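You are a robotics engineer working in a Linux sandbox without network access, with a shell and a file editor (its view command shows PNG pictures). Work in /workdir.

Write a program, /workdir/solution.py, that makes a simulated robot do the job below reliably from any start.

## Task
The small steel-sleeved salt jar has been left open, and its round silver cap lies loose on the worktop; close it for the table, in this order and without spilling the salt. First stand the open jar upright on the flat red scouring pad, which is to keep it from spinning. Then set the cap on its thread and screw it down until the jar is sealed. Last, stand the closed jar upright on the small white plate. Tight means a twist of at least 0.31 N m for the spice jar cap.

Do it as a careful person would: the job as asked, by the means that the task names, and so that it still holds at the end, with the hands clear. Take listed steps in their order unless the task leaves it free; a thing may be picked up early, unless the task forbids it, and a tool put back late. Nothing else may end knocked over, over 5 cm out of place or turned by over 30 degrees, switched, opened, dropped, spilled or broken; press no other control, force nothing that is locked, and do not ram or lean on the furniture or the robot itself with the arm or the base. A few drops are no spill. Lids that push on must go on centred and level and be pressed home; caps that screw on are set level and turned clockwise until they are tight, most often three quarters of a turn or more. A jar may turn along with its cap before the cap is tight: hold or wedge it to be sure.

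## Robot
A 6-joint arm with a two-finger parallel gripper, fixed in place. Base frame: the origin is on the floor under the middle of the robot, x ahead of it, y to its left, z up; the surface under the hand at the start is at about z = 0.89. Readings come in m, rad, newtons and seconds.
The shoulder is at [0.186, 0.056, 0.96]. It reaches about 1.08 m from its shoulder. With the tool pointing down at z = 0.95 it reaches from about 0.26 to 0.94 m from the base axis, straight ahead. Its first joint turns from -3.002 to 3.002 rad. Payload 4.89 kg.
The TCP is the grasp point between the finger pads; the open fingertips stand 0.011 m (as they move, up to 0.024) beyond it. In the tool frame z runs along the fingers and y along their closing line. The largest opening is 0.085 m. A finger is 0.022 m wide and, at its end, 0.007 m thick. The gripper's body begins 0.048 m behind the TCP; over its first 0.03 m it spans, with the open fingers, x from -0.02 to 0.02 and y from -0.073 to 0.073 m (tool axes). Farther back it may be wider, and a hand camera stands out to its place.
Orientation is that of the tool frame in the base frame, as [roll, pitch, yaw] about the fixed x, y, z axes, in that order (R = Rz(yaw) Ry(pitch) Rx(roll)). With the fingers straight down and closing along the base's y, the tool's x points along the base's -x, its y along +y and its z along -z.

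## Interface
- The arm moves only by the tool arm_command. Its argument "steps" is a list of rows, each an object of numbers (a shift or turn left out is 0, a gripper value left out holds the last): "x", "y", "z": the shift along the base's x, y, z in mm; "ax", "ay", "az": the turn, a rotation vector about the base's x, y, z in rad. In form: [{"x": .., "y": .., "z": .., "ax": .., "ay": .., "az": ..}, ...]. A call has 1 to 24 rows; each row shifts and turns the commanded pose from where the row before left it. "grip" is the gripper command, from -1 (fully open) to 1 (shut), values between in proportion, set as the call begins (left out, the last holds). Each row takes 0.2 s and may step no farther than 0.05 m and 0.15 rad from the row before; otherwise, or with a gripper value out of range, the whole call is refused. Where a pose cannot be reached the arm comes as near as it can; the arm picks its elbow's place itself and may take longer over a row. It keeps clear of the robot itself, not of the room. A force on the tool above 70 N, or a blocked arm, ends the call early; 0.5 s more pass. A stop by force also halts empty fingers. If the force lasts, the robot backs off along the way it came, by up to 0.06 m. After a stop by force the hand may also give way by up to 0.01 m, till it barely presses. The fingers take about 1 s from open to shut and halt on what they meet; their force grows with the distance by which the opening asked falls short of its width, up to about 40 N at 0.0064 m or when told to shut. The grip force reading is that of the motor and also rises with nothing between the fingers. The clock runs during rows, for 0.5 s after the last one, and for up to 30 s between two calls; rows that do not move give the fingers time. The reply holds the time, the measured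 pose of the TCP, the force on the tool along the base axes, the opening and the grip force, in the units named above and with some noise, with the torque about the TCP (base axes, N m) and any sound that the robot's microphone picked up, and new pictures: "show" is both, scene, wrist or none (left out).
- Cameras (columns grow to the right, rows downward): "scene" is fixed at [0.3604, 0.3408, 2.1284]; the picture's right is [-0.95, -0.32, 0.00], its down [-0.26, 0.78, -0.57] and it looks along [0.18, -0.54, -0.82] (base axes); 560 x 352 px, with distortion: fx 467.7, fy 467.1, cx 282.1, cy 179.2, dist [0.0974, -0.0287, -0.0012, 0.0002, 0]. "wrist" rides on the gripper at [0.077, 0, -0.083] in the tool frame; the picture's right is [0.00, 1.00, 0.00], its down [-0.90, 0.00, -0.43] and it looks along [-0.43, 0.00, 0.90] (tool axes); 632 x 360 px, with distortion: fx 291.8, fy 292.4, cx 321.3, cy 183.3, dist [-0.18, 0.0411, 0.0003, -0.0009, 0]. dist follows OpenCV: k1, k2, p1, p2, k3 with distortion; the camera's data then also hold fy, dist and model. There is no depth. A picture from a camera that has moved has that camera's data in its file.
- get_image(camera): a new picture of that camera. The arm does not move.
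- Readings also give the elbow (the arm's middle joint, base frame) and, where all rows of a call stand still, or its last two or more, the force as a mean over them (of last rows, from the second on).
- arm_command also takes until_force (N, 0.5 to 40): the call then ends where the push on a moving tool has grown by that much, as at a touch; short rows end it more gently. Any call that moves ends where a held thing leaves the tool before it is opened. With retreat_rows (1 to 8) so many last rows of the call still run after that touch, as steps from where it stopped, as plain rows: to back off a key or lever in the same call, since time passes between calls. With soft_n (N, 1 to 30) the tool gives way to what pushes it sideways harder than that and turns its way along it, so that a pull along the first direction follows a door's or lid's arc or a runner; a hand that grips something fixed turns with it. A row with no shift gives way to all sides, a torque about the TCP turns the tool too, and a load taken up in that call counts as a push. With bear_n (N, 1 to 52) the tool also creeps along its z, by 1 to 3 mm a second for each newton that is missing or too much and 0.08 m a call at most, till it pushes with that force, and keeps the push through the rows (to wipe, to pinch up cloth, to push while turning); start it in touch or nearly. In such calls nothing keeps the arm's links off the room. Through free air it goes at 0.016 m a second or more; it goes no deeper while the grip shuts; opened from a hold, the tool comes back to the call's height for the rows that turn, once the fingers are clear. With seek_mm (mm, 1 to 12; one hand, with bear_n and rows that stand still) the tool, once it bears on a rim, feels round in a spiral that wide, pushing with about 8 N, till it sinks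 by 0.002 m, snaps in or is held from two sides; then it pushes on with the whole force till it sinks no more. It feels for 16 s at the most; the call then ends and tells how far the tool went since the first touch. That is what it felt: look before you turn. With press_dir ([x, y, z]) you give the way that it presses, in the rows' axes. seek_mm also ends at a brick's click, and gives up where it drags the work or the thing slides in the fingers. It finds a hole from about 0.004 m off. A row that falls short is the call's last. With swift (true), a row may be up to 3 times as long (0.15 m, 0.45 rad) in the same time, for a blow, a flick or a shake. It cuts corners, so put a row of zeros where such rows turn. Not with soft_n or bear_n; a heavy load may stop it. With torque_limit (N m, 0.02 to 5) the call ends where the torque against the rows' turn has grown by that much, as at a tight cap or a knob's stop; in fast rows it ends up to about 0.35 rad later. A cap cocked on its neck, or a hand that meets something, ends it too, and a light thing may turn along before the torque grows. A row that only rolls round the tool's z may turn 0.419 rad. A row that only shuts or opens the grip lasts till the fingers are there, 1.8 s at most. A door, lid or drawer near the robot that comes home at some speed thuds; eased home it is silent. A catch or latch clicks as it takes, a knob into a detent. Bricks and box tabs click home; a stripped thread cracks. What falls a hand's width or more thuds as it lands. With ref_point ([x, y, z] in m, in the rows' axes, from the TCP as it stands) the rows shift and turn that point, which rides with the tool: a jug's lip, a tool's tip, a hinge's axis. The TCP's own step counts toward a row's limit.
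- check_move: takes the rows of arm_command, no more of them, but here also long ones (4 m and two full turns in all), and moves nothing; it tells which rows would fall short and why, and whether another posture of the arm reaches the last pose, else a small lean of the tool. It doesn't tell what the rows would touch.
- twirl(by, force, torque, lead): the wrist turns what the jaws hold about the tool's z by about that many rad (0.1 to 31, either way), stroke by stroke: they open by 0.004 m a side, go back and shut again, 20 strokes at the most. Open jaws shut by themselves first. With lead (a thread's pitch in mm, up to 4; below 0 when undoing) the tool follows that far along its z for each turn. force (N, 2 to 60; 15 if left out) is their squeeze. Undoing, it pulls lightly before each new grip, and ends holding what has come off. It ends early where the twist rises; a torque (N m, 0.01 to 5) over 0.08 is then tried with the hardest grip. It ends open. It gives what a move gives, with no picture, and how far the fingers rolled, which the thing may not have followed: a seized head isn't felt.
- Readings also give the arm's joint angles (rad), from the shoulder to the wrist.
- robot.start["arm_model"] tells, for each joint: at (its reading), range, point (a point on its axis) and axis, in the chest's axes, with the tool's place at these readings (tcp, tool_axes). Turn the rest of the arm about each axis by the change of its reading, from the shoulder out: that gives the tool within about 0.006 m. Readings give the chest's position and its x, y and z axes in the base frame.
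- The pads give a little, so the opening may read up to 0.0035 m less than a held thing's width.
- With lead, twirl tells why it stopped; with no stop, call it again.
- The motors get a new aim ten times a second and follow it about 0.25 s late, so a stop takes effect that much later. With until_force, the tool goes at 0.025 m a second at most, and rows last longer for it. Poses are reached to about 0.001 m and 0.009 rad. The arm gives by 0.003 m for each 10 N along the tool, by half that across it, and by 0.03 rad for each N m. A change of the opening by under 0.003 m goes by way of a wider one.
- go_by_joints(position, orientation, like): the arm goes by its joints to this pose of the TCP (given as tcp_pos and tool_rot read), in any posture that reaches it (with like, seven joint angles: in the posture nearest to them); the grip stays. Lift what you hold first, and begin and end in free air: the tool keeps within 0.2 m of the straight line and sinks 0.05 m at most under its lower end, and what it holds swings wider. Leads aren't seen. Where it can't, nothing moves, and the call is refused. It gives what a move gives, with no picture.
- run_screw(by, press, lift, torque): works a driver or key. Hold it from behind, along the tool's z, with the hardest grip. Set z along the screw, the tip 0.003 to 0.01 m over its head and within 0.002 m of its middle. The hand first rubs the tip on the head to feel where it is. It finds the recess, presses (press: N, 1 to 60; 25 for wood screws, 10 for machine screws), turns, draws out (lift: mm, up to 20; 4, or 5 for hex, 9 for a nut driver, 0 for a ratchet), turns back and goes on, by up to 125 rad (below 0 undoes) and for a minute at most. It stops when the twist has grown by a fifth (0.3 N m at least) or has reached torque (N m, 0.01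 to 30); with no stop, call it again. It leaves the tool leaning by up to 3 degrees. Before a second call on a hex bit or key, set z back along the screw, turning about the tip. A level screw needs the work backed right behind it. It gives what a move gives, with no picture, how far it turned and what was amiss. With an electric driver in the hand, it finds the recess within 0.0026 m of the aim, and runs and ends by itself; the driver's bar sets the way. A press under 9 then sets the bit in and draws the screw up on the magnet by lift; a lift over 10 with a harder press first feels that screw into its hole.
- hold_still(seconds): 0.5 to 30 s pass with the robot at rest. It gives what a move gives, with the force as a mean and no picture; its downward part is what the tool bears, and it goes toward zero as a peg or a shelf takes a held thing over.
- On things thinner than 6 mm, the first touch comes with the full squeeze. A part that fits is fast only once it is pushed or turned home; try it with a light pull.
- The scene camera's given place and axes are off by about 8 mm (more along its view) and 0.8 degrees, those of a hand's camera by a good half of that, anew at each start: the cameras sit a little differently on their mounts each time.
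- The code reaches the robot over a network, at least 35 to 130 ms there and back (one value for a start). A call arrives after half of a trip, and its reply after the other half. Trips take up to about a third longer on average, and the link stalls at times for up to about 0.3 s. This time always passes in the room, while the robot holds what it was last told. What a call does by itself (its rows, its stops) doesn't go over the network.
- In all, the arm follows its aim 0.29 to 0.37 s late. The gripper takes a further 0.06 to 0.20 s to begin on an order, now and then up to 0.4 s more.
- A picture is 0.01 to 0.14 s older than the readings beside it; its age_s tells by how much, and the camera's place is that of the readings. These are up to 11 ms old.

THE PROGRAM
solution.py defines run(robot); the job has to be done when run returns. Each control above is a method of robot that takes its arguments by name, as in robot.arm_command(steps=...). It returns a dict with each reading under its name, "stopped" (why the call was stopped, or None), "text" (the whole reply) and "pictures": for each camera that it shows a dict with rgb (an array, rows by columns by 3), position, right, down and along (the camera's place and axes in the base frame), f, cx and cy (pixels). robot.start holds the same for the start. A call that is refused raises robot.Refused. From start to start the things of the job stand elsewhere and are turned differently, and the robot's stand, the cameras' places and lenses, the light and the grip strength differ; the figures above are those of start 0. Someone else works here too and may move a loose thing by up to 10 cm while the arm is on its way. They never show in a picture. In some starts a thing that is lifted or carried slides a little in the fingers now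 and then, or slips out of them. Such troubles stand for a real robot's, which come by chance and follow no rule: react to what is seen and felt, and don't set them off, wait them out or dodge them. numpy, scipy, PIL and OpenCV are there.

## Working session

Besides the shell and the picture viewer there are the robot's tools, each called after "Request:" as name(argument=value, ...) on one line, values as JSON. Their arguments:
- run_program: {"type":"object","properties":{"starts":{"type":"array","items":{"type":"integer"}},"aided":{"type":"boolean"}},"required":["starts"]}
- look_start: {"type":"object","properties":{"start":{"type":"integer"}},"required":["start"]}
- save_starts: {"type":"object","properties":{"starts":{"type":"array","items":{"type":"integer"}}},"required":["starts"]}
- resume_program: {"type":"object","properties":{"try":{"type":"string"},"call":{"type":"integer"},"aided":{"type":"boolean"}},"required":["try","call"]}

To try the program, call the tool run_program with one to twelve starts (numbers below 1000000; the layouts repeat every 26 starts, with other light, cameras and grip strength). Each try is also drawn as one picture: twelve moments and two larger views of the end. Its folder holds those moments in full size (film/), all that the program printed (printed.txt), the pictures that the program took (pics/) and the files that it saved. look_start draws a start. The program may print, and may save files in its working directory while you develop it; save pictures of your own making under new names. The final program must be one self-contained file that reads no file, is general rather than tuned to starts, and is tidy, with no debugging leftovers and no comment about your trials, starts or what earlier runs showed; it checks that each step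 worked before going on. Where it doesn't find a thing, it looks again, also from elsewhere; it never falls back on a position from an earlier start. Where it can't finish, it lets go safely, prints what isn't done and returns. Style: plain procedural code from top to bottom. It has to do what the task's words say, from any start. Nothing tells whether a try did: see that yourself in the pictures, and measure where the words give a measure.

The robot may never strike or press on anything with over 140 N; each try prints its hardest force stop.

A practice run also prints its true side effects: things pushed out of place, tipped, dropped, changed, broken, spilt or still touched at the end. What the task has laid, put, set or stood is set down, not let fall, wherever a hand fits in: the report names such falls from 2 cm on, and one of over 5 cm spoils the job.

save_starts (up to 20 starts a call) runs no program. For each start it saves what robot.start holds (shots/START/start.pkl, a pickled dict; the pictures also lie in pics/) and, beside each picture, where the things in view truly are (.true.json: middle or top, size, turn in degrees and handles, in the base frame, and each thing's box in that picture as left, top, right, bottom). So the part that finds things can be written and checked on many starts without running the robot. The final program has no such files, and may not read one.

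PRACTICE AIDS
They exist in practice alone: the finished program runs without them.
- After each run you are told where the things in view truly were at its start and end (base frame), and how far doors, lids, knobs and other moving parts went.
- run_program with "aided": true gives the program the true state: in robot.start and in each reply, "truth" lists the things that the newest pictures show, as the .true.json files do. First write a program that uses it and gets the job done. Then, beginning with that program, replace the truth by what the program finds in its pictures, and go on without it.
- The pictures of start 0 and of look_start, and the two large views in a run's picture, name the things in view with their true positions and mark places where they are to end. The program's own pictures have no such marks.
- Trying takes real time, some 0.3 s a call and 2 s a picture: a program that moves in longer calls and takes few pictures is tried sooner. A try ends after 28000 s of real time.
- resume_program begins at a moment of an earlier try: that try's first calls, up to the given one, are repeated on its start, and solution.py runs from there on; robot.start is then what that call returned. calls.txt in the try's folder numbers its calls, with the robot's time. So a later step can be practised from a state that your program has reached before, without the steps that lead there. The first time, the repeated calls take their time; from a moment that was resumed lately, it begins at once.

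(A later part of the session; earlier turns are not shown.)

Request:
run_program(starts=[650,654,661,662], aided=true)

```text
start 650: the program ran to its end; ended at 278 s after 180 calls; force stops 0; side effects: none; picture: runs/055_start650/film.png
truly, at the start (base frame, m): rock salt jar middle [0.947, -0.09, 0.938], turned 13.0 degrees; scouring pad middle [0.709, -0.354, 0.895], turned 23.0 degrees; side plate middle [0.442, -0.584, 0.9], turned 27.0 degrees
truly, at the end (base frame, m): rock salt jar middle [0.442, -0.585, 0.944], turned -32.0 degrees; scouring pad middle [0.711, -0.355, 0.895], turned 23.0 degrees; side plate middle [0.442, -0.584, 0.9], turned 27.0 degrees; spice jar cap middle [0.442, -0.585, 1.0], turned -14.0 degrees
truly, parts that move: sesame mill head turns from 0 (shut) to 360 (open) degrees: -0 at the start, -0 to -0 on the way, -0 at the end; pepper mill head turns from 0 (shut) to 360 (open) degrees: 0 at the start, 0 to 0 on the way, 0 at the end
The jar is closed and stands on the plate.

start 654: the program ran to its end; ended at 217 s after 145 calls; force stops 0; side effects: none; picture: runs/055_start654/film.png
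truly, at the start (base frame, m): rock salt jar middle [0.908, -0.046, 0.938], turned -65.0 degrees; scouring pad middle [0.75, -0.185, 0.895], turned 165.0 degrees; side plate middle [0.429, -0.462, 0.9], turned 128.0 degrees; spice jar cap middle [0.54, -0.08, 0.897], turned -90.0 degrees; wide turner middle [0.796, -0.194, 1.32], turned -38.0 degrees; narrow turner middle [0.794, -0.149, 1.327], turned -38.0 degrees; wooden spatula middle [0.795, -0.245, 1.285], turned -38.0 degrees; serving spoon middle [0.796, -0.101, 1.323], turned -38.0 degrees; ladle middle [0.793, -0.064, 1.326], turned -38.0 degrees; palm scrubber middle [0.786, -0.282, 1.36], turned -150.0 degrees; palm scrubber middle [0.804, -0.313, 1.352], turned -150.0 degrees; cotton glove middle [0.785, -0.384, 1.342], its own corners [[0.731, -0.334, 1.339], [0.747, -0.365, 1.267], [0.822, -0.426, 1.265], [0.811, -0.397, 1.436]], 22% lying open; mug middle [0.63, 0.12, 0.937], turned 110.0 degrees; cotton glove middle [0.817, -0.38, 1.342], its own corners [[0.78, -0.338, 1.265], [0.791, -0.367, 1.436], [0.871, -0.43, 1.339], [0.855, -0.399, 1.267]], 23% lying open
truly, at the end (base frame, m): rock salt jar middle [0.43, -0.462, 0.944], turned -127.0 degrees; scouring pad middle [0.751, -0.186, 0.895], turned 165.0 degrees; side plate middle [0.429, -0.462, 0.9], turned 128.0 degrees; spice jar cap middle [0.43, -0.462, 1.0], turned -52.0 degrees
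truly, parts that move: pepper mill head turns from 0 (shut) to 360 (open) degrees: 0 at the start, 0 to 0 on the way, 0 at the end; sesame mill head turns from 0 (shut) to 360 (open) degrees: -0 at the start, -0 to -0 on the way, -0 at the end
The jar is closed and stands on the plate.

start 661: the program ran to its end; ended at 227 s after 150 calls; force stops 0; side effects: none; picture: runs/055_start661/film.png
truly, at the start (base frame, m): rock salt jar middle [1.011, -0.009, 0.938], turned -22.0 degrees; scouring pad middle [0.743, -0.123, 0.895], turned -12.0 degrees; side plate middle [0.677, -0.573, 0.9], turned 106.0 degrees; spice jar cap middle [0.59, -0.08, 0.897], turned -90.0 degrees; wide turner middle [0.846, -0.194, 1.32], turned -38.0 degrees; narrow turner middle [0.844, -0.149, 1.327], turned -38.0 degrees; wooden spatula middle [0.845, -0.245, 1.285], turned -38.0 degrees; serving spoon middle [0.846, -0.101, 1.323], turned -38.0 degrees; ladle middle [0.843, -0.064, 1.326], turned -38.0 degrees; palm scrubber middle [0.836, -0.282, 1.36], turned -150.0 degrees; palm scrubber middle [0.854, -0.313, 1.352], turned -150.0 degrees; mug middle [0.68, 0.12, 0.937], turned 110.0 degrees; cotton glove middle [0.835, -0.384, 1.342], its own corners [[0.781, -0.334, 1.339], [0.797, -0.365, 1.267], [0.872, -0.426, 1.265], [0.861, -0.397, 1.436]], 22% lying open; cotton glove middle [0.867, -0.38, 1.342], its own corners [[0.83, -0.338, 1.265], [0.841, -0.367, 1.436], [0.921, -0.43, 1.339], [0.905, -0.399, 1.267]], 23% lying open
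truly, at the end (base frame, m): rock salt jar middle [0.678, -0.573, 0.944], turned -64.0 degrees; scouring pad middle [0.742, -0.124, 0.895], turned -13.0 degrees; side plate middle [0.677, -0.573, 0.9], turned 106.0 degrees; spice jar cap middle [0.678, -0.573, 1.0], turned 81.0 degrees; rubber glove middle [0.84, -0.5, 1.285], its own corners [[0.772, -0.461, 1.217], [0.775, -0.48, 1.226], [0.899, -0.534, 1.149], [0.875, -0.508, 1.449]], 15% lying open; rubber glove middle [0.862, -0.487, 1.285], its own corners [[0.796, -0.444, 1.217], [0.827, -0.479, 1.448], [0.926, -0.512, 1.149], [0.905, -0.494, 1.234]], 16% lying open; cotton glove middle [0.835, -0.384, 1.342], its own corners [[0.781, -0.334, 1.339], [0.797, -0.365, 1.267], [0.872, -0.426, 1.265], [0.861, -0.397, 1.436]], 22% lying open; wooden spatula middle [0.845, -0.245, 1.285], turned -38.0 degrees; palm scrubber middle [0.854, -0.313, 1.352], turned -150.0 degrees; palm scrubber middle [0.836, -0.282, 1.36], turned -150.0 degrees; cotton glove middle [0.867, -0.38, 1.342], its own corners [[0.83, -0.338, 1.265], [0.841, -0.367, 1.436], [0.921, -0.43, 1.339], [0.905, -0.399, 1.267]], 23% lying open
truly, parts that move: pepper mill head turns from 0 (shut) to 360 (open) degrees: 0 at the start, 0 to 0 on the way, 0 at the end; sesame mill head turns from 0 (shut) to 360 (open) degrees: -0 at the start, -0 to -0 on the way, -0 at the end; strip light switch turns from -5 (shut) to 5 (open) degrees: 5 at the start, 5 to 5 on the way, 5 at the end; downlight switch turns from -5 (shut) to 5 (open) degrees: 5 at the start, 5 to 5 on the way, 5 at the end; small tongs arm turns from 0 (shut) to 3 (open) degrees: -0 at the start, -0 to -0 on the way, -0 at the end
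The jar is closed and stands on the plate.

start 662: the program ran to its end; ended at 234 s after 152 calls; force stops 0; side effects: none; picture: runs/055_start662/film.png
truly, at the start (base frame, m): rock salt jar middle [0.907, -0.086, 0.938], turned 111.0 degrees; scouring pad middle [0.71, -0.176, 0.895], turned -3.0 degrees; side plate middle [0.673, -0.535, 0.9], turned 125.0 degrees; cereal bowl middle [0.64, 0.27, 0.921], turned -90.0 degrees; mug middle [0.63, 0.07, 0.937], turned 110.0 degrees; tumbler middle [0.75, 0.18, 0.936], turned -90.0 degrees; kitchen scale tare button middle [0.604, 0.405, 0.909], slid to -0.0 (shut 0.0, open 0.002); sesame pinch pot middle [0.81, 0.06, 0.913], turned -90.0 degrees; ladle middle [0.793, -0.114, 1.326], turned -38.0 degrees; kitchen scale middle [0.69, 0.46, 0.899], turned -90.0 degrees; spice jar cap middle [0.54, -0.13, 0.897], turned -90.0 degrees; measuring jug middle [0.9, 0.2, 0.962], turned 90.0 degrees; serving spoon middle [0.796, -0.151, 1.323], turned -38.0 degrees
truly, at the end (base frame, m): rock salt jar middle [0.675, -0.535, 0.944], turned 74.0 degrees; scouring pad middle [0.711, -0.18, 0.895], turned -4.0 degrees; side plate middle [0.673, -0.535, 0.9], turned 125.0 degrees; spice jar cap middle [0.675, -0.535, 1.0], turned -33.0 degrees; wooden spatula middle [0.795, -0.295, 1.285], turned -38.0 degrees; rubber glove middle [0.79, -0.55, 1.285], its own corners [[0.722, -0.511, 1.217], [0.725, -0.53, 1.226], [0.849, -0.584, 1.149], [0.825, -0.558, 1.449]], 15% lying open; wide turner middle [0.796, -0.244, 1.32], turned -38.0 degrees; cotton glove middle [0.785, -0.434, 1.342], its own corners [[0.731, -0.384, 1.339], [0.747, -0.415, 1.267], [0.822, -0.476, 1.265], [0.811,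 -0.447, 1.436]], 22% lying open; palm scrubber middle [0.786, -0.332, 1.36], turned -150.0 degrees; rubber glove middle [0.812, -0.537, 1.285], its own corners [[0.746, -0.494, 1.217], [0.777, -0.529, 1.448], [0.876, -0.562, 1.149], [0.855, -0.544, 1.234]], 16% lying open; palm scrubber middle [0.804, -0.363, 1.352], turned -150.0 degrees; cotton glove middle [0.817, -0.43, 1.342], its own corners [[0.78, -0.388, 1.265], [0.791, -0.417, 1.436], [0.871, -0.48, 1.339], [0.855, -0.449, 1.267]], 23% lying open; narrow turner middle [0.794, -0.199, 1.327], turned -38.0 degrees; sesame mill head middle [0.94, -0.307, 1.053], turned to -0.0 degrees (shut 0.0, open 360.0); slotted wooden block middle [0.93, -0.475, 0.985], turned -90.0 degrees; serving spoon middle [0.796, -0.151, 1.323], turned -38.0 degrees
truly, parts that move: kitchen scale tare button slides from 0 (shut) to 2 (open) mm: -0 at the start, -0 to -0 on the way, -0 at the end; pepper mill head turns from 0 (shut) to 360 (open) degrees: 0 at the start, 0 to 0 on the way, 0 at the end; sesame mill head turns from 0 (shut) to 360 (open) degrees: -0 at the start, -0 to -0 on the way, -0 at the end; small tongs arm turns from 0 (shut) to 3 (open) degrees: -0 at the start, -0 to -0 on the way, -0 at the end
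The jar is closed and stands on the plate.
```

```bash
cd /workdir; cp dev/main.py solution.py; python3 dev/sum.py 055 | cut -c1-300; grep -H "INJECT\|lifts_jar\|leant" runs/055_start*/log.txt | cut -c6-200
```

```text
055_start650 t=278.0 pics=59 ang=258.0 Gj Gc Gc Gc [176.0 lifts_jar [-0.21, 0.01, -1.8]] TQ17 TQ3 Gj
055_start654 t=217.2 pics=48 ang=260.0 Gj Gc [88.3 bring_cap.m stopped in row 3: the held thing left the tool; the commande] Gc TQ17 TQ3 Gj
055_start661 t=227.2 pics=49 ang=260.0 Gj Gc Gc [132.6 lifts_jar [-0.03, -0.03, -1.71]] TQ17 TQ3 Gj
055_start662 t=233.8 pics=51 ang=259.0 Gj Gc Gc TQ17 TQ3 Gj
055_start650/log.txt:    INJECT 0.8081 -0.3054 0.8900 depth 0.4581 jar 0.7106 -0.3558 0.8990 [-2.67147961 70.        ]
055_start650/log.txt:176.0 lifts_jar n13 | 0.7105 -0.3535 1.0276 | 1.571 1.573 | F -0.2 0.3 -1.0 Tz 0.01 w 0.0501 g 31.0 q7 -2.248  [-0.21, 0.01, -1.8]
055_start654/log.txt:    INJECT on the mouth 0.0
055_start661/log.txt:    INJECT on the mouth 0.0
055_start661/log.txt:132.6 lifts_jar n13 | 0.7169 -0.1229 1.0283 | 1.578 1.573 | F 0.7 -0.5 -2.2 Tz -0.03 w 0.0501 g 27.9 q7 -1.963  [-0.03, -0.03, -1.71]
055_start662/log.txt:    INJECT 0.6973 -0.2827 0.8900 depth 0.3973 jar 0.6729 -0.1766 0.8990 [102.91236213  90.        ]
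```

```bash
cd /workdir && cmp dev/main.py solution.py && echo same && wc -l solution.py && python3 -m py_compile solution.py && grep -n -i -E "truth|debug|open\(|pickle|imwrite|save" solution.py
```

```text
same
923 solution.py
```

```bash
cd /workdir && sed -n 1,470p solution.py
```

```text
"""Closes the salt jar: stands it on the red pad, screws its cap on and stands it on the white plate."""

import cv2
import numpy as np
from scipy.optimize import least_squares
from scipy.spatial.transform import Rotation

UP = np.array([0.0, 0.0, 1.0])
LEVEL = np.array([1.0, 1.0, 0.0])
PIVOT = np.array([0.06, 0.0, 0.0])  # the axis of the arm's first joint
DOWN = np.pi / 2                    # dip of the fingers when they work from above
SLANT = np.radians(42)              # least dip of the fingers when they hold the jar

WORKTOP = 0.89
PAD_TOP = WORKTOP + 0.009
PAD_HALF = np.array([0.075, 0.05])
PLATE_FLOOR = WORKTOP + 0.006
PLATE_RIM = WORKTOP + 0.02
JAR_HEIGHT = 0.096
JAR_WAIST = 0.064
CAP_HEIGHT = 0.015
BOWL_HEIGHT = 0.062
FREE_DEPTH = 0.37                   # farther in than this, an upright hand comes near the hanging utensils
TIGHT = 0.38                        # N m, with a margin over the 0.31 that seals the jar
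PRESS = 46                          # N, so that the pad holds the jar against that twist

# The open hand as balls (x, y, z, radius) in tool axes: fingers, wrist, camera and the box opposite it.
HAND = np.array([(0, side * y, z, 0.013) for side in (-1, 1) for y, z in ((0.03, 0.01), (0.052, -0.03), (0.058, -0.07))]
                + [(0, 0, z, 0.043) for z in np.arange(-0.1, -0.29, -0.03)]
                + [(0.08, 0, -0.092, 0.024), (-0.045, 0, -0.1, 0.022)])

state = {}


class Stuck(Exception):
    """The job can't go on."""


# Geometry

def flat(angle):
    return np.array([np.cos(angle), np.sin(angle), 0.0])


def frame(angle):
    return np.column_stack([flat(angle), flat(angle + np.pi / 2), UP])


def wrap(angle):
    return (angle + np.pi) % (2 * np.pi) - np.pi


def bearing(place, origin=PIVOT):
    return np.arctan2(place[1] - origin[1], place[0] - origin[0])


def apart(place, other=PIVOT):
    return np.hypot(place[0] - other[0], place[1] - other[1])


def at_height(place, z):
    return np.array([place[0], place[1], z])


def cells(count, step):
    """A level square of points round the origin."""
    return np.moveaxis(np.mgrid[-count:count + 1, -count:count + 1, 0:1][..., 0], 0, -1) * step


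def depth(place):
    """How far a place lies behind the worktop's front edge."""
    return (place * LEVEL) @ flat(state["inward"]) - state["front"]


def support(place):
    """The height of what lies under a place."""
    pad, plate = state["pad"], state["plate"]
    if np.all(np.abs((place - pad) @ frame(pad[2]))[:2] < PAD_HALF):
        return PAD_TOP
    if plate is not None and apart(place, plate) < 0.09:
        return PLATE_FLOOR if apart(place, plate) < 0.06 else PLATE_RIM
    return WORKTOP


def even_under(place):
    """Whether the jar or the cap would stand level at a place."""
    return len({support(place + 0.032 * flat(angle)) for angle in np.arange(0, 2 * np.pi, 0.4)}) == 1


def room_to_stand(place):
    """Whether the jar may be stood at a place on its way."""
    return even_under(place) and depth(place) < 0.52 and (state["cap"] is None or apart(place, state["cap"]) > 0.12)


# The arm

def tcp():
    return np.array(state["reply"]["tcp_pos"])


def tool_axes():
    return Rotation.from_euler("xyz", state["reply"]["tool_rot"]).as_matrix()


def axes_for(heading, dip):
    along = flat(heading) * np.cos(dip) - UP * np.sin(dip)
    across = flat(heading + np.pi / 2)
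    return np.column_stack([np.cross(across, along), across, along])


def attitude():
    """Heading and dip of the fingers. The heading isn't wrapped: it tells how far the wrist is wound."""
    axes, joints = tool_axes(), state["reply"]["joint angles"]
    wound = joints[0] - joints[-1]
    heading = wound + wrap(np.arctan2(-axes[0, 1], axes[1, 1]) - wound)
    return heading, np.arctan2(-axes[2, 2], axes[:, 2] @ flat(heading))


def slant_heading(place):
    """The heading for a slanted hand at a place: outward, or sideways where the wrist lacks room."""
    reach = apart(place)
    return bearing(place) - np.arccos(np.clip((reach ** 2 + 0.18 ** 2 - 0.42 ** 2) / (0.36 * reach), -1, 1))


def command(robot, rows, **options):
    """Runs rows and returns why they were stopped, or an empty string."""
    state["reply"] = robot.arm_command(steps=rows, **options)
    return state["reply"]["stopped"] or ""


def arm_leans():
    return "leant on" in state["reply"]["text"]


def move(robot, position, heading=None, dip=None, step=0.04, within=0.003, **options):
    """Goes to a pose in a straight line. Returns False if a held thing was lost or a touch was felt."""
    goal = np.array([now if asked is None else asked for now, asked in zip(attitude(), (heading, dip))])
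    if dip is None:
        goal[1] = state["dip"]
    state["dip"] = goal[1]
    for attempt in range(3):
        shift, start, axes = position - tcp(), np.array(attitude()), tool_axes()
        turn = np.linalg.norm(goal - start)
        if attempt and np.linalg.norm(shift) < within and turn < 0.02:
            break
        count = int(max(np.linalg.norm(shift) / step, turn / (3 * step))) + 1
        rows = []
        for between in np.linspace(start, goal, count + 1)[1:]:
            roll = Rotation.from_matrix(axes_for(*between) @ axes.T).as_rotvec()
            rows.append(dict(zip(("x", "y", "z", "ax", "ay", "az"), np.r_[1000 * shift / count, roll].tolist())))
            axes = axes_for(*between)
        rows.append({})
        for first in range(0, len(rows), 24):
            stop = command(robot, rows[first:first + 24], **options)
            if "left the tool" in stop or "as was asked" in stop:
                return False
            if stop:
                raise Stuck("the arm was stopped: " + stop)
            if np.linalg.norm(state["reply"]["ft_force"]) > 12 or arm_leans():
                return False
    return True


def grip(robot, opening):
    command(robot, [{}], grip=float(np.clip(1 - 2 * opening / 0.085, -1, 1)))


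def holding():
    return 0.042 < state["reply"]["opening"] < 0.055 and state["reply"]["grasp_force"] > 10


def held_at(offset):
    """The place that lies at (ahead, left, up) from the TCP."""
    return tcp() + offset @ frame(attitude()[0]).T


def offset_of(place):
    """The reverse of held_at, for a thing that the fingers have centred."""
    return (place - tcp()) @ frame(attitude()[0]) * [1, 0, 1]


def touch_down(robot, travel, force=3):
    """Lowers the hand gently. Returns True if it met something."""
    return "force" in command(robot, [{"z": -1.5}] * min(24, int(travel / 0.0015) + 1), until_force=force)


def lay_down(robot):
    """Lowers the hand till what it holds rests on something."""
    for _ in range(5):
        if touch_down(robot, 0.034) or not holding():
            break


def back_off(robot):
    """Opens the slanted hand and draws it back and up."""
    behind = -flat(attitude()[0])
    grip(robot, 0.066)
    move(robot, tcp() + 0.045 * behind + 0.025 * UP, step=0.03, within=0.01)
    move(robot, at_height(tcp() + 0.03 * behind, 1.06), within=0.01)


def rise(robot):
    """Takes the empty hand out from under what hangs, to a height where it passes over the things."""
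    out = max(0.0, depth(tcp()) - FREE_DEPTH - 0.03) * flat(state["inward"])
    if tcp()[2] < 1.05 or out.any():
        move(robot, at_height(tcp() - out, max(tcp()[2], 1.06)))


# Pictures

def project(view, points):
    local = (np.float32(points) - np.float32(view["origin"])) @ np.float32(view["axes"])
    x, y = np.moveaxis(local[..., :2] / np.maximum(local[..., 2:], 1e-3), -1, 0)
    k1, k2, p1, p2, k3 = map(float, view["dist"])
    r = np.minimum(x * x + y * y, 2.5)
    gain = 1 + r * (k1 + r * (k2 + r * k3))
    u = view["cx"] + view["f"] * (x * gain + 2 * p1 * x * y + p2 * (r + 2 * x * x))
    v = view["cy"] + view["fy"] * (y * gain + 2 * p2 * x * y + p1 * (r + 2 * y * y))
    return np.float32(np.stack([u, v], -1))


def rays(view, pixels):
    """Lines of sight through pixels, in the camera's axes."""
    lens = np.array([[view["f"], 0, view["cx"]], [0, view["fy"], view["cy"]], [0, 0, 1]])
    pixels = np.float64(pixels).reshape(-1, 1, 2)
    xy = cv2.undistortPointsIter(pixels, lens, np.float64(view["dist"]), None, None, (3, 30, 1e-6))[:, 0]
    return np.c_[xy, np.ones(len(xy))]


def on_level(view, sight, z):
    """Where lines of sight meet a level plane. Those that miss it end far away."""
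    way = sight @ view["axes"].T
    return view["origin"] + way * (z - view["origin"][2]) / np.minimum(way[:, 2:], -1e-3)


def sample(image, pixels):
    parts = np.array_split(pixels, len(pixels) // 30000 + 1)
    return np.concatenate([cv2.remap(np.float32(image), part, None, cv2.INTER_LINEAR) for part in parts])


def blur(image, sigma):
    return cv2.GaussianBlur(image, (0, 0), sigma)


def remounted(view, mount):
    turn = Rotation.from_rotvec(mount[3:]).as_matrix()
    return dict(view, origin=view["origin"] + view["axes"] @ mount[:3], axes=view["axes"] @ turn)


def mask_fingers(view):
    half = state["reply"]["opening"] / 2
    tip = np.sqrt(0.0575 ** 2 - (half - 0.0057) ** 2) - 0.031
    profile = ((half - 0.002, tip), (half + 0.01, tip), (half - 0.002, tip - 0.052),
               (half + 0.028, tip - 0.047), (0.068, -0.06))
    for side in (-1, 1):
        corners = np.array([(x, side * y, z) for x in (-0.013, 0.013) for y, z in profile])
        pixels = np.int32(project(view, tcp() + corners @ tool_axes().T))
        cv2.fillConvexPoly(view["clear"], cv2.convexHull(pixels), 0)


def look(robot, camera="wrist"):
    """Takes a picture and prepares the maps that the finders use."""
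    picture = robot.get_image(camera=camera)["pictures"][camera]
    rgb = np.float32(picture["rgb"])
    grey = rgb.mean(2)
    view = dict(picture, grey=grey, origin=np.array(picture["position"]),
                axes=np.column_stack([picture["right"], picture["down"], picture["along"]]),
                clear=np.pad(np.ones(np.subtract(grey.shape, 4), np.uint8), 2))
    if camera == "wrist":
        view = remounted(view, state["mount"])
        mask_fingers(view)
    clear = view["clear"]

    # Edges as strength and doubled angle, so that light-to-dark and dark-to-light count alike.
    smooth = blur(np.log(rgb + 25), 0.9)
    gx, gy = (cv2.Sobel(smooth, cv2.CV_32F, *order) / 8 for order in ((1, 0), (0, 1)))
    size = np.sqrt((gx * gx + gy * gy).mean(2)) + 1e-6
    weight = clear / (size * (size + 0.008))
    view["edges"] = np.dstack([(gx * gx - gy * gy).mean(2) * weight, (2 * gx * gy).mean(2) * weight, clear])

    red, green, blue = np.moveaxis(blur(rgb, 0.8), -1, 0)
    view["red"] = clear * (np.minimum(red - 2 * green + blue, red - blue) > 0.16 * (red + green + blue + 30))

    # The worktop sets the picture's white: "pale" is what resembles it.
    low, view["white"] = np.percentile(grey[clear > 0], [70, 88])
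    view["overexposed"] = view["white"] > 250
    tint = blur(rgb, 1.5)
    tint /= tint.sum(2, keepdims=True) + 1
    usual = np.median(tint[(grey >= low) & (grey <= view["white"])], 0)
    view["pale"] = clear * (grey > 0.6 * view["white"]) * (np.abs(tint - usual).sum(2) < 0.08)
    return view


# Round things. An outline is a list of (radius, height, angle from the camera's side, runs upright).

def arc(radius, height, half_angle, count):
    return [(radius, height, angle, 0) for angle in np.linspace(-half_angle, half_angle, 2 * count + 1)[1::2]]


def sides(*profile):
    return [(radius, height, angle, 1) for radius, height in profile for angle in (-1.43, 1.43)]


def outline_points(view, bases, outline):
    radius, height, angle, upright = np.float32(outline).T
    toward = np.float32(view["origin"] - bases)
    angle = np.arctan2(toward[:, 1:2], toward[:, :1]) + angle
    cos, sin = np.cos(angle), np.sin(angle)
    points = np.float32(bases)[:, None] + np.stack([radius * cos, radius * sin, height + 0 * cos], -1)
    return points, np.stack([-sin * (1 - upright), cos * (1 - upright), upright + 0 * cos], -1)


def values(view, image, base, outline):
    return sample(image, project(view, outline_points(view, base[None], outline)[0]))[0]


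def outline_fit(view, bases, outline):
    """For each base, the share of the outline's visible part that runs along edges of the picture."""
    points, tangents = outline_points(view, bases, outline)
    pixels = project(view, points)
    du, dv = np.moveaxis(project(view, points + 0.002 * tangents) - pixels, -1, 0)
    cos2, sin2, seen = np.moveaxis(sample(view["edges"], pixels), -1, 0)
    strength = np.hypot(cos2, sin2) + 1e-6
    along = (cos2 * (dv * dv - du * du) - 2 * sin2 * du * dv) / ((du * du + dv * dv + 1e-9) * strength)
    return (strength * np.maximum(along, 0) ** 6).sum(1) / np.maximum(seen.sum(1), 0.7 * len(outline))


def ramp(value, zero, one):
    return np.clip((value - zero) / (one - zero), 0, 1)


def like_salt_jar(view, base):
    """Grey grains under a plain sleeve; peppercorns are far darker."""
    foot = [point for height in (0.009, 0.013, 0.017, 0.021) for point in arc(0.022, height, 0.9, 8)]
    sleeve = [point for height in (0.034, 0.046, 0.058, 0.07) for point in arc(0.024, height, 0.9, 6)]
    grain = np.abs(blur(view["grey"], 0.6) - blur(view["grey"], 2))
    foot_tone, sleeve_tone, foot_grain, sleeve_grain = (
        np.percentile(values(view, image, base, part), 75) + 0.1
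        for image in (view["grey"], grain) for part in (foot, sleeve))
    ratio = foot_tone / sleeve_tone
    return (ramp(ratio, 0.32, 0.42) * ramp(ratio, 1.0, 0.8) * ramp(foot_grain / foot_tone, 0.04, 0.08)
            * ramp(sleeve_grain / sleeve_tone, 0.055, 0.025))


def like_cap(view, base):
    """Polished steel, with glints and dark reflections, lying in the open."""
    top = [point for radius in (0.004, 0.008, 0.012, 0.016, 0.02) for point in arc(radius, 0.014, np.pi, 16)]
    tones = values(view, view["grey"], base, top)
    around = values(view, view["pale"] | view["red"] | 1 - view["clear"], base, arc(0.045, 0, np.pi, 24))
    return (ramp(tones.max() / view["white"], 0.8, 1.0) * ramp(tones.std() / (tones.mean() + 1), 0.06, 0.12)
            * ramp(around.mean(), 0.3, 0.6))


def like_plate(view, base):
    """A pale dish, but not a bowl, whose narrower rim looks as wide because it is higher."""
    dish = arc(0.05, 0.008, np.pi, 16) + arc(0.075, 0.014, np.pi, 24)
    pale, seen = (values(view, view[name], base, dish).sum() for name in ("pale", "clear"))
    sight = (at_height(base, PLATE_RIM) - view["origin"]) @ view["axes"]
    bowl = at_height(on_level(view, sight[None], WORKTOP + BOWL_HEIGHT)[0], WORKTOP)
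    bowl_lead = sharpen(view, BOWL, bowl, 0.02)[1] - outline_fit(view, base[None], PLATE["outline"])[0]
    return ramp(pale / (seen + 1), 0.3, 0.65) * ramp(bowl_lead, 0.12, 0.04)


LOW_SLEEVE = arc(0.0253, 0.026, 1.1, 14) + sides((0.0251, 0.03), (0.0242, 0.04), (0.0233, 0.05), (0.0227, 0.06))
HIGH_SLEEVE = arc(0.0234, 0.094, 1.1, 6) + sides((0.0224, 0.07), (0.0227, 0.08), (0.0233, 0.09))
JAR = dict(outline=LOW_SLEEVE + HIGH_SLEEVE, least=0.44, looks=like_salt_jar)
MOUTH = dict(outline=arc(0.0234, 0.094, np.pi, 48), least=0.5, looks=None)
CAP = dict(outline=arc(0.0251, 0.0112, np.pi, 32) + arc(0.025, 0.002, 1.2, 8), least=0.45, looks=like_cap)
PLATE = dict(outline=arc(0.089, 0.02, np.pi, 48), least=0.42, looks=like_plate)
BOWL = dict(outline=arc(0.064, BOWL_HEIGHT, np.pi, 48))


def sharpen(view, thing, base, span):
    """Shifts a base to where the thing's outline fits best."""
    for count, step in ((18, span / 18), (8, span / 90)):
        bases = base + cells(count, step).reshape(-1, 3)
        fits = outline_fit(view, bases, thing["outline"])
        base = bases[fits.argmax()]
    return base, fits.max()


def find(view, thing, level, near=None):
    """The middle of a thing's foot, if the picture shows it standing at that level; else None."""
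    height = np.median([point[1] for point in thing["outline"]])
    rows, columns = view["grey"].shape
    bases = on_level(view, rays(view, np.mgrid[0:columns:2, 0:rows:2].reshape(2, -1).T), level + height)
    away = np.linalg.norm((bases - (PIVOT if near is None else near)) * LEVEL, axis=1)
    bases = bases[(away < (1.05 if near is None else 0.14)) & (bases[:, 2] < level + height + 1e-4)] - height * UP
    if not len(bases):
        return None
    fits = outline_fit(view, bases, thing["outline"])
    best, found = thing["least"], None
    for _ in range(40):
        if fits.max() < 0.7 * best:
            break
        peak = bases[fits.argmax()]
        fits[np.linalg.norm(bases - peak, axis=1) < 0.025] = 0
        base, fit = sharpen(view, thing, peak, 0.02 * np.linalg.norm(peak - view["origin"]))
        score = fit * thing["looks"](view, base) if thing["looks"] else fit
        if score > best:
            best, found = score, base
    return found


def follow_jar(view, near):
    """The foot of the jar last seen near a place, or None. If it leans on an edge, the spot under its waist."""
    found = find(view, JAR, support(near), near)
    if found is not None:
        return found
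    best, waist = JAR["least"], at_height(near, support(near) + JAR_WAIST + 0.003)
    turns = cells(6, 0.06).reshape(-1, 3)
    for lean in Rotation.from_rotvec(turns[np.linalg.norm(turns, axis=1) < 0.38]).as_matrix():
        righted = dict(view, origin=waist + (view["origin"] - waist) @ lean, axes=lean.T @ view["axes"])
        foot, fit = sharpen(righted, JAR, waist - JAR_WAIST * UP, 0.025)
        score = fit * max(0.8, like_salt_jar(righted, foot))
        if score > best:
            best, found = score, at_height(waist + lean @ (foot + JAR_WAIST * UP - waist), support(near))
    return found


def find_held(view, outline, offset, slide):
    """Where a held thing's foot is, as (ahead, left, up) from the TCP; it may have slid down from that offset."""
    offsets = offset - np.arange(-0.003, slide, 0.0005)[:, None] * UP
    fits = outline_fit(view, held_at(offsets), outline)
    return offsets[fits.argmax()] if fits.max() > 0.33 else offset


# The pad and the worktop

def find_pad(view, near=None):
    """The pad's (x, y, yaw), or None. A pose given as near is kept if the picture agrees with it."""
    if near is None:
        count, _, stats, middles = cv2.connectedComponentsWithStats(view["red"])
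        if count < 2:
            return None
        near = on_level(view, rays(view, middles[1 + stats[1:, 4].argmax()]), PAD_TOP)[0] * LEVEL
    plan, votes = cells(100, 0.002), 1.2 * view["red"] - 0.2 * view["clear"]
    votes = np.minimum(*(sample(votes, project(view, plan + at_height(near, z)))
                         for z in (WORKTOP + 0.002, PAD_TOP - 0.002)))
    yaws = near[2] + np.arange(0, np.pi, np.pi / 36)
    shapes = [np.all(np.abs(cells(46, 0.002) @ frame(yaw))[..., :2] < PAD_HALF, -1) for yaw in yaws]
    fits = np.array([cv2.filter2D(votes, -1, np.float32(shape / shape.sum())) for shape in shapes])
    turn, row, column = np.unravel_index(fits.argmax(), fits.shape)
    if fits.max() < 0.25:
        return None
    return near if fits[0, 100, 100] > fits.max() - 0.04 else at_height(near + plan[row, column], yaws[turn])


def pad_border(view):
    """Lines of sight to the border of the largest red patch, where nothing cuts it off."""
    patches = cv2.findContours(view["red"], cv2.RETR_EXTERNAL, cv2.CHAIN_APPROX_NONE)[0]
    border = max(patches, key=len)[:, 0]
    return rays(view, border[cv2.erode(view["clear"], np.ones((5, 5)))[border[:, 1], border[:, 0]] > 0][::2])


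def border_misfit(view, border, pad):
    """By how many pixels lines of sight pass outside the pad, a box with rounded corners."""
    gaps = []
    for z in (WORKTOP + 0.002, PAD_TOP - 0.002):
        out = np.abs((on_level(view, border, z) - pad) @ frame(pad[2]))[:, :2] - PAD_HALF + 0.007
        gaps.append(np.linalg.norm(np.maximum(out, 0), axis=1) + np.minimum(out.max(1), 0) - 0.007)
    return np.min(gaps, 0) * view["f"] / np.linalg.norm(view["origin"] - at_height(pad, WORKTOP))


def find_front_edge(view):
    """The direction into the worktop and the distance of its front edge from the origin, or None."""
    best = (0, None)
    distances, along = np.arange(0.1, 0.6, 0.005), np.arange(-0.7, 0.7, 0.01)
    for inward in np.arange(-1.7, 1.7, 0.02):
        line = distances[:, None, None] * flat(inward) + along[:, None] * flat(inward + np.pi / 2) + WORKTOP * UP
```

```bash
cd /workdir && sed -n 470,930p solution.py
```

```text
        line = distances[:, None, None] * flat(inward) + along[:, None] * flat(inward + np.pi / 2) + WORKTOP * UP
        inside, outside = (project(view, line + side * 0.006 * flat(inward)) for side in (1, -1))
        lengths = 0.01 * np.sum(sample(view["pale"], inside) * sample(view["clear"] - view["pale"], outside), 1)
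        if lengths.max() > best[0]:
            best = (lengths.max(), (inward, distances[lengths.argmax()]))
    return best[1] if best[0] > 0.35 else None


def clear_heading(view, jar):
    """The heading at which the fingers pass the dark things that stand beside the jar."""
    plan = cells(30, 0.004)
    pixels = project(view, jar + plan + 0.012 * UP)
    dark = (sample(blur(view["grey"], 2), pixels) < 0.26 * view["white"]) & (sample(view["clear"], pixels) > 0.9)
    others = np.r_[plan[dark & (np.linalg.norm(plan, axis=-1) > 0.04)], [UP]]
    hand = np.array([(ahead, side * width, 0) for side in (-1, 1)
                     for ahead, width in ((0.012, 0.038), (-0.012, 0.044), (-0.027, 0.062), (-0.05, 0.066))])
    headings = slant_heading(jar) + np.radians([-5, 0, -10, 5, -15, 10, -20, 15, -25, 20])
    room = [np.linalg.norm(others[:, None] - hand @ frame(heading).T, axis=-1).min() for heading in headings]
    return headings[np.argmax(np.minimum(room, 0.014))]


# Looking about

def look_towards(robot, place):
    """Looks at a place from above, or from afar where the hand has no room over it."""
    rise(robot)
    heading = bearing(place)
    reach = np.clip(apart(place) - 0.02, 0.36, 0.52)
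    dip = np.clip(np.radians(110) - np.arctan2(apart(place) - reach + 0.09, 0.29), np.radians(58), DOWN)
    move(robot, at_height(PIVOT + reach * flat(heading), 1.12), heading, dip, within=0.01)
    return look(robot)


def outlooks(robot, *reaches):
    """Wrist pictures of one part of the worktop after another."""
    for reach in reaches:
        for turn in (0.0, -0.5, 0.5, -0.25, -0.9, 0.25, 0.9):
            yield look_towards(robot, PIVOT + reach * flat(state["inward"] + turn))


def locate(robot, name, finder, *guesses):
    """Finds a thing from nearby: where it is expected, where the scene camera sees it, or by a search."""
    def clues():
        yield from guesses
        for reach in (0.55, 0.8, 0.38):
            yield finder(look(robot, "scene"), None)
            for view in outlooks(robot, reach):
                yield finder(view, None)

    for clue in clues():
        found = None if clue is None else finder(look_towards(robot, clue), clue)
        if found is not None:
            return found
    raise Stuck(f"the {name} wasn't found")


def find_worktop(robot):
    """Finds the front edge, which tells which way the wall lies and where the hand has headroom."""
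    for turn in (0.0, -0.6, 0.6, -1.2, 1.2):
        move(robot, at_height(PIVOT + 0.37 * flat(turn), 1.19), turn, DOWN, within=0.01)
        edge = find_front_edge(look(robot))
        if edge is not None:
            state["inward"], state["front"] = edge
            return
    raise Stuck("the worktop's edge wasn't found")


def calibrate(robot):
    """Looks at the pad from several sides, and fits its pose together with the wrist camera's mount."""
    for _ in range(3):
        pad = locate(robot, "red pad", find_pad)
        over = pad * LEVEL - max(0.0, depth(pad) - FREE_DEPTH + 0.04) * flat(state["inward"])
        views = [look(robot)]
        for turn, back, z in ((1.3, 0.02, 1.08), (0.0, -0.01, 1.0), (-1.5, 0.02, 1.08)):
            heading = bearing(over) + turn
            move(robot, at_height(over - back * flat(heading), z), heading, DOWN, within=0.01)
            views.append(look(robot))
        if any(find_pad(view, pad) is None for view in views):
            continue
        borders = [pad_border(view) for view in views]

        def misfits(x):
            return [border_misfit(remounted(view, x[3:9]), border, x[:3]) - x[9]
                    for view, border in zip(views, borders)]

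        fit = least_squares(lambda x: np.concatenate(misfits(x) + [x[3:9] / 0.01]), np.r_[pad, np.zeros(7)],
                            loss="soft_l1", f_scale=0.5, x_scale=[1] * 9 + [100])
        if max(np.median(np.abs(part)) for part in misfits(fit.x)) < 1.5 and np.abs(fit.x[3:9]).max() < 0.04:
            state["pad"], state["mount"] = fit.x[:3], fit.x[3:9]
            return
    raise Stuck("the red pad couldn't be measured")


# Moving the jar

def sight_jar(robot):
    """Finds the upright jar from in front. Returns the heading to take it at."""
    def clues():
        yield state["jar"]
        for view in outlooks(robot, 0.9, 0.65, 0.45):
            yield find(view, JAR, WORKTOP)

    for clue in clues():
        if clue is not None:
            rise(robot)
            heading = slant_heading(clue)
            back = np.clip(apart(clue) - 0.5, 0.12, 0.22)
            move(robot, at_height(clue - back * flat(heading), 1.06), heading, np.radians(50), within=0.01)
            view = look(robot)
            jar = follow_jar(view, clue) if clue is state["jar"] else find(view, JAR, support(clue), clue)
            if jar is not None:
                state["jar"] = jar
                return clear_heading(view, jar)
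    raise Stuck("the salt jar wasn't found standing upright")


def take_jar(robot, heading):
    """Grips the jar's waist from the side. Returns its foot's offset from the TCP, or None.

    Where the hanging utensils allow it, the hand dips more, which keeps the wrist over the crockery.
    """
    dip = SLANT + np.radians(3) * ramp(depth(state["jar"]), 0.63, 0.59)
    grip(robot, 0.061 if depth(state["jar"]) > 0.5 else 0.075)
    for back, height, step in ((0.1, 0.122, 0.04), (0.05, 0.074, 0.03), (0.008, JAR_WAIST, 0.012)):
        jar = at_height(state["jar"], support(state["jar"]))
        place = jar - back * flat(heading) + height * UP
        if not move(robot, place, heading, dip, step, 0.002) and arm_leans():
            dip += np.radians(3)
            move(robot, place, heading, dip, step, 0.002)
        found = follow_jar(look(robot), jar)
        if found is None:
            return None
        state["jar"] = found
        if apart(found, jar) > 0.005 + back / 5:
            return None
    grip(robot, 0)
    return offset_of(found) if holding() else None


def without_jar(view, foot):
    """The view with the held jar blanked out."""
    rims = [foot + 0.028 * flat(angle) + height * UP for angle in np.arange(0, 6.3, 0.3) for height in (0, 0.09)]
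    keep = cv2.fillConvexPoly(view["clear"].copy(), cv2.convexHull(np.int32(project(view, rims))), 0)
    return dict(view, clear=keep, edges=view["edges"] * keep[..., None], pale=view["pale"] * keep,
                red=view["red"] * keep)


def next_stop(foot, place):
    """A short step of the jar's foot towards a place, first away from the things along the wall."""
    way = (place - foot) * LEVEL if depth(foot) < 0.51 else (0.49 - depth(foot)) * flat(state["inward"])
    return foot + way / np.ceil(np.linalg.norm(way) / 0.07)


def carry(robot, offset, aim, height):
    """Carries the held jar, low and slowly, to where aim points, and sets it down. Returns where it is.

    aim takes a picture and returns the place for the jar's foot, and whether the picture showed it.
    A jar that has slipped is caught and stood on the next even spot. It is taken back if the place isn't seen.
    """
    gripped, home, unseen, going_back = offset, held_at(offset), 0, False
    move(robot, at_height(tcp(), height - offset[2]), step=0.006)
    if depth(home) > 0.5:
        move(robot, tcp() - 0.04 * flat(attitude()[0]), step=0.008, until_force=1.5)
    for _ in range(40):
        if not holding():
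            grip(robot, 0)
        if not holding():
            return held_at(offset)
        view = look(robot)
        offset = find_held(view, LOW_SLEEVE, offset, 0.04)
        foot = held_at(offset)
        place, seen = (home, True) if going_back else aim(without_jar(view, foot))
        unseen = 0 if seen else unseen + 1
        if apart(foot, place) < 0.005:
            if unseen < 2:
                break
            going_back = True
        elif offset[2] < gripped[2] - 0.016 and room_to_stand(foot):
            break
        elif foot[2] < height - 0.005:
            move(robot, at_height(tcp(), height - offset[2]), step=0.006)
        else:
            goal = at_height(next_stop(foot, place), height)
            heading = slant_heading(goal)
            if not move(robot, goal - frame(heading) @ offset, heading, step=0.008, until_force=1.5):
                height += 0.005
    move(robot, at_height(tcp(), min(tcp()[2], support(held_at(offset)) + 0.008 - offset[2])), step=0.006)
    lay_down(robot)
    return held_at(offset)


def stand_jar(robot, survey, aim, height, arrived):
    """Moves the jar till pictures show it upright where it belongs."""
    for _ in range(9):
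        survey(robot)
        heading = sight_jar(robot)
        if arrived(state["jar"]):
            return
        offset = take_jar(robot, heading)
        if offset is not None:
            state["jar"] = carry(robot, offset, aim, height)
        back_off(robot)
    raise Stuck("the jar couldn't be put in its place")


def survey_pad(robot):
    state["pad"] = locate(robot, "red pad", find_pad, state["pad"])


def aim_at_pad(view):
    """The pad's middle, or a spot nearer the front edge if the hand has no headroom there."""
    found = find_pad(view, state["pad"])
    if found is not None:
        state["pad"] = found
    pad = state["pad"]
    inward = flat(state["inward"]) @ frame(pad[2])
    farthest = np.r_[PAD_HALF - 0.032, 0] * np.clip(2 * inward, -1, 1)
    share = np.clip((depth(pad) - FREE_DEPTH) / (farthest @ inward), 0, 1)
    return at_height(pad - share * frame(pad[2]) @ farthest, PAD_TOP), found is not None


def on_pad(jar):
    pad = state["pad"]
    return np.all(np.abs((jar - pad) @ frame(pad[2]))[:2] < PAD_HALF - 0.024)


def find_plate(view, near):
    """An overexposed picture shows only the near rim, which is enough where the plate is expected."""
    return find(view, dict(PLATE, least=0.2) if view["overexposed"] and near is not None else PLATE, WORKTOP, near)


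def survey_plate(robot):
    state["plate"] = locate(robot, "white plate", find_plate, state["plate"])


def aim_at_plate(view):
    """The plate's middle. Its rim shows only from close by, and so faintly that a move needs better proof."""
    plate, found = state["plate"], None
    if apart(tcp(), plate) < 0.17:
        found = find(view, dict(PLATE, least=0.22), WORKTOP, plate)
    if found is not None and apart(found, plate) > 0.012:
        found = find(view, dict(PLATE, least=0.36), WORKTOP, plate)
    if found is not None:
        state["plate"] = found
    return at_height(state["plate"], PLATE_FLOOR), found is not None or view["overexposed"]


def on_plate(jar):
    return apart(jar, state["plate"]) < 0.025


# The cap

def cap_level(place):
    """The height of what a cap would lie on at a place: the jar's mouth, the pad or the worktop."""
    jar = state["jar"]
    return jar[2] + JAR_HEIGHT + 0.001 if jar is not None and apart(place, jar) < 0.025 else support(place)


def find_cap(view, near):
    return find(view, CAP, WORKTOP if near is None else cap_level(near), near)


def capping_heading():
    """The heading to start turning at: along the wall, with the camera passing on the open side."""
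    return min(state["inward"] + np.pi / 2, bearing(state["jar"]) + 2.3)


def drawn_back(place, heading, dip, rise_by):
    """Where the TCP gets from a place when the hand backs along its fingers till it is that much higher."""
    return place + rise_by * (UP - flat(heading) / np.tan(dip))


def over_cap(cap, dip):
    """The TCP's place on the cap, with the fingertips just clear of what it lies on."""
    return cap + (0.0235 * np.sin(dip) + 0.011 * abs(np.cos(dip))) * UP


def room_at_cap(cap, heading, dip):
    """How well the hand passes the jar, the hanging utensils, the things by the wall and the pad's edge."""
    jar = state["jar"]
    balls = np.concatenate([drawn_back(over_cap(cap, dip), heading, dip, height)
                            + HAND[:, :3] @ axes_for(heading, dip).T for height in (0, 0.06, 0.12)])
    z = balls[:, 2]
    gaps = (np.maximum(apart(balls.T, jar) - 0.025, z - jar[2] - JAR_HEIGHT),
            np.maximum(0.46 - depth(balls), 1.15 - z), 0.6 - depth(balls))
    tips = cap + np.array([(x, y, 0) for x in (-0.012, 0.012) for y in (-0.04, 0.04)]) @ frame(heading).T
    on_edge = max(map(support, tips)) > support(cap)
    return min((np.min(gaps, 0) - np.tile(HAND[:, 3], 3)).min(), 0.012) - 0.008 * on_edge


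def attitude_for_cap(cap):
    """The heading and dip to take the cap at: upright, unless the hand has to lean to get at it."""
    jar = state["jar"]
    if apart(cap, jar) < 0.025:
        return capping_heading(), DOWN
    wanted = bearing(jar, cap) if apart(cap, jar) < 0.19 else capping_heading()
    headings = [bearing(cap) + np.clip(wrap(wanted + turn - bearing(cap) + 0.3) - 0.3, -2.9, 2.4)
                for turn in sorted(np.radians(range(-165, 181, 15)), key=abs)]
    choices = [(heading, DOWN + lean) for lean in np.radians([0, 10, -10, 20, -20, 30, -30]) for heading in headings]
    return max(choices, key=lambda choice: room_at_cap(cap, *choice))


def take_cap(robot):
    """Grips the cap from above. Returns its foot's offset from the TCP, or None."""
    cap = state["cap"] = locate(robot, "cap", find_cap, state["cap"], state["jar"])
    heading, dip = attitude_for_cap(cap)
    grip(robot, 0.066)
    for height in (0.125, 0.04):
        cap = at_height(cap, cap_level(cap))
        move(robot, drawn_back(over_cap(cap, dip), heading, dip, height), heading, dip)
        found = find_cap(look(robot), cap)
        if found is None or apart(found, cap) > 0.015:
            return None
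        cap = found
    move(robot, over_cap(cap, dip), heading, step=0.015, within=0.001, until_force=5)
    grip(robot, 0)
    return offset_of(cap) if holding() else None


def bring_cap(robot, offset):
    """Carries the held cap over the jar's mouth. Returns its offset then, or None.

    The cap is put back if the jar doesn't stand where it stood.
    """
    jar, home, home_heading, dip = state["jar"], tcp(), attitude()[0], state["dip"]
    heading = capping_heading() if dip == DOWN else home_heading
    over = jar[2] + JAR_HEIGHT + 0.016 - offset[2]
    beside = at_height(jar + min(0.17, apart(home, jar)) * flat(bearing(home, jar)), home[2])
    for place, height in ((home, 0.02), (beside, 0.02), (beside, over - home[2])):
        if not move(robot, drawn_back(place, home_heading, dip, height), step=0.025, within=0.006):
            return None
    for away, higher in ((0.052, 0), (0.06, 0.03)):
        if not move(robot, at_height(jar + away * flat(heading), over + higher), heading):
            return None
        view = look(robot)
        mouth = find(view, MOUTH, PAD_TOP, jar)
        if mouth is not None and apart(mouth, jar) < 0.012:
            state["jar"], offset = mouth, find_held(view, CAP["outline"], offset, 0.012)
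            above = mouth + (JAR_HEIGHT + 0.011) * UP - frame(heading) @ offset
            arrived = (move(robot, at_height(above, tcp()[2]), heading, step=0.02)
                       and move(robot, above, heading, step=0.01, within=0.0012))
            return offset if arrived and holding() else None
    if (move(robot, drawn_back(home, home_heading, dip, tcp()[2] - home[2]), home_heading)
            and move(robot, home + 0.012 * UP, step=0.02)):
        touch_down(robot, 0.02)
    return None


def lifts_jar(robot):
    """Raises the held cap a little. If the jar's weight comes with it, it is on its thread already."""
    return not command(robot, [{"z": 3}] * 3 + [{}] * 10) and state["reply"].get("mean force", UP)[2] < -0.9


def start_thread(robot):
    """Fetches the cap, sets it on the jar and gives it half a turn. Returns True if it got that far.

    A hand that had to lean has no room to turn: it leaves the cap on the jar, to be gripped anew.
    """
    offset = take_cap(robot)
    if offset is not None and not (apart(tcp(), state["jar"]) < 0.025 and lifts_jar(robot)):
        offset, state["half_turned"] = bring_cap(robot, offset), False
    seated = offset is not None and touch_down(robot, 0.02) and holding()
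    if seated and state["dip"] == DOWN and not state["half_turned"]:
        middle = (frame(attitude()[0]) @ offset * LEVEL).tolist()
        command(robot, [{}] + [{"az": -0.135}] * 23, bear_n=8, torque_limit=0.3, ref_point=middle)
        state["half_turned"] = True
    elif holding() and not seated:
        lay_down(robot)
    state["cap"] = tcp()
    grip(robot, 0.066)
    return seated and state["half_turned"]


def press_and_turn(robot, turn, rows, torque):
    """Bears on the cap with the fingertips and turns it. Returns True if the twist rose to that torque."""
    start = tcp()[2]
    command(robot, [{}] * 5, bear_n=PRESS)
    if tcp()[2] < start - 0.005:
        return False
    stop = command(robot, [{"az": -turn}] * rows, bear_n=PRESS, torque_limit=torque)
    return "torque" in stop and tcp()[2] > start - 0.005


def tighten(robot):
    """Screws the cap down with the fingertips on its top, which presses the jar into the pad.

    Returns True once it is tight. A cap that resists from the first moment has missed its thread.
    """
    heading, turned = capping_heading() - 0.3, 0.0
    for _ in range(5):
        jar = state["jar"]
        move(robot, at_height(tcp(), jar[2] + 0.155), dip=DOWN, step=0.02)
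        move(robot, jar + 0.155 * UP, heading)
        cap = find(look(robot), dict(CAP, looks=None), cap_level(jar), jar)
        if cap is None or apart(cap, jar) > 0.02:
            return False
        grip(robot, 0.03)
        move(robot, cap + (CAP_HEIGHT + 0.03) * UP, heading, step=0.01, within=0.001)
        resists = touch_down(robot, 0.018, 4) and press_and_turn(robot, 0.1, 24, TIGHT)
        turned += heading - attitude()[0]
        tight = resists and turned > 0.5 and press_and_turn(robot, 0.03, 8, TIGHT - 0.02)
        if tcp()[2] < cap[2] + CAP_HEIGHT + 0.012:
            grip(robot, 0.066)
        if command(robot, [{"z": 12}] * 3):
            command(robot, [{"z": 12}] * 3)
        grip(robot, 0.066)
        if resists and turned <= 0.5:
            return False
        state["jar"] = at_height(tcp(), jar[2])
        if tight:
            return True
    raise Stuck("the cap didn't get tight")


# The job

def let_go(robot):
    """Stands what the hand holds on whatever is under it, and takes the hand away."""
    if holding():
        lay_down(robot)
    if state["dip"] < np.radians(49):
        back_off(robot)
    else:
        grip(robot, 0.066)
    rise(robot)


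def run(robot):
    state.update(reply=robot.start, dip=DOWN, mount=np.zeros(6), inward=0.0, front=np.inf,
                 pad=None, plate=None, cap=None, jar=None, half_turned=False)
    steps = ["stand the jar on the pad", "screw the cap tight", "stand the jar on the plate"]
    done = 0
    try:
        find_worktop(robot)
        calibrate(robot)
        state["cap"] = locate(robot, "cap", find_cap)
        for _ in range(7):
            done = 0
            stand_jar(robot, survey_pad, aim_at_pad, WORKTOP + CAP_HEIGHT + 0.009, on_pad)
            done = 1
            if start_thread(robot) and tighten(robot):
                break
        else:
            raise Stuck("the cap couldn't be set on its thread")
        done, state["cap"] = 2, None
        stand_jar(robot, survey_plate, aim_at_plate, PLATE_RIM + 0.01, on_plate)
        print("The jar is closed and stands on the plate.")
    except (Stuck, robot.Refused) as trouble:
        print(f"Stopped, as {trouble}. Not done: {', '.join(steps[done:])}.")
    try:
        let_go(robot)
    except (Stuck, robot.Refused) as trouble:
        print(f"The hand couldn't be taken clear, as {trouble}.")
```

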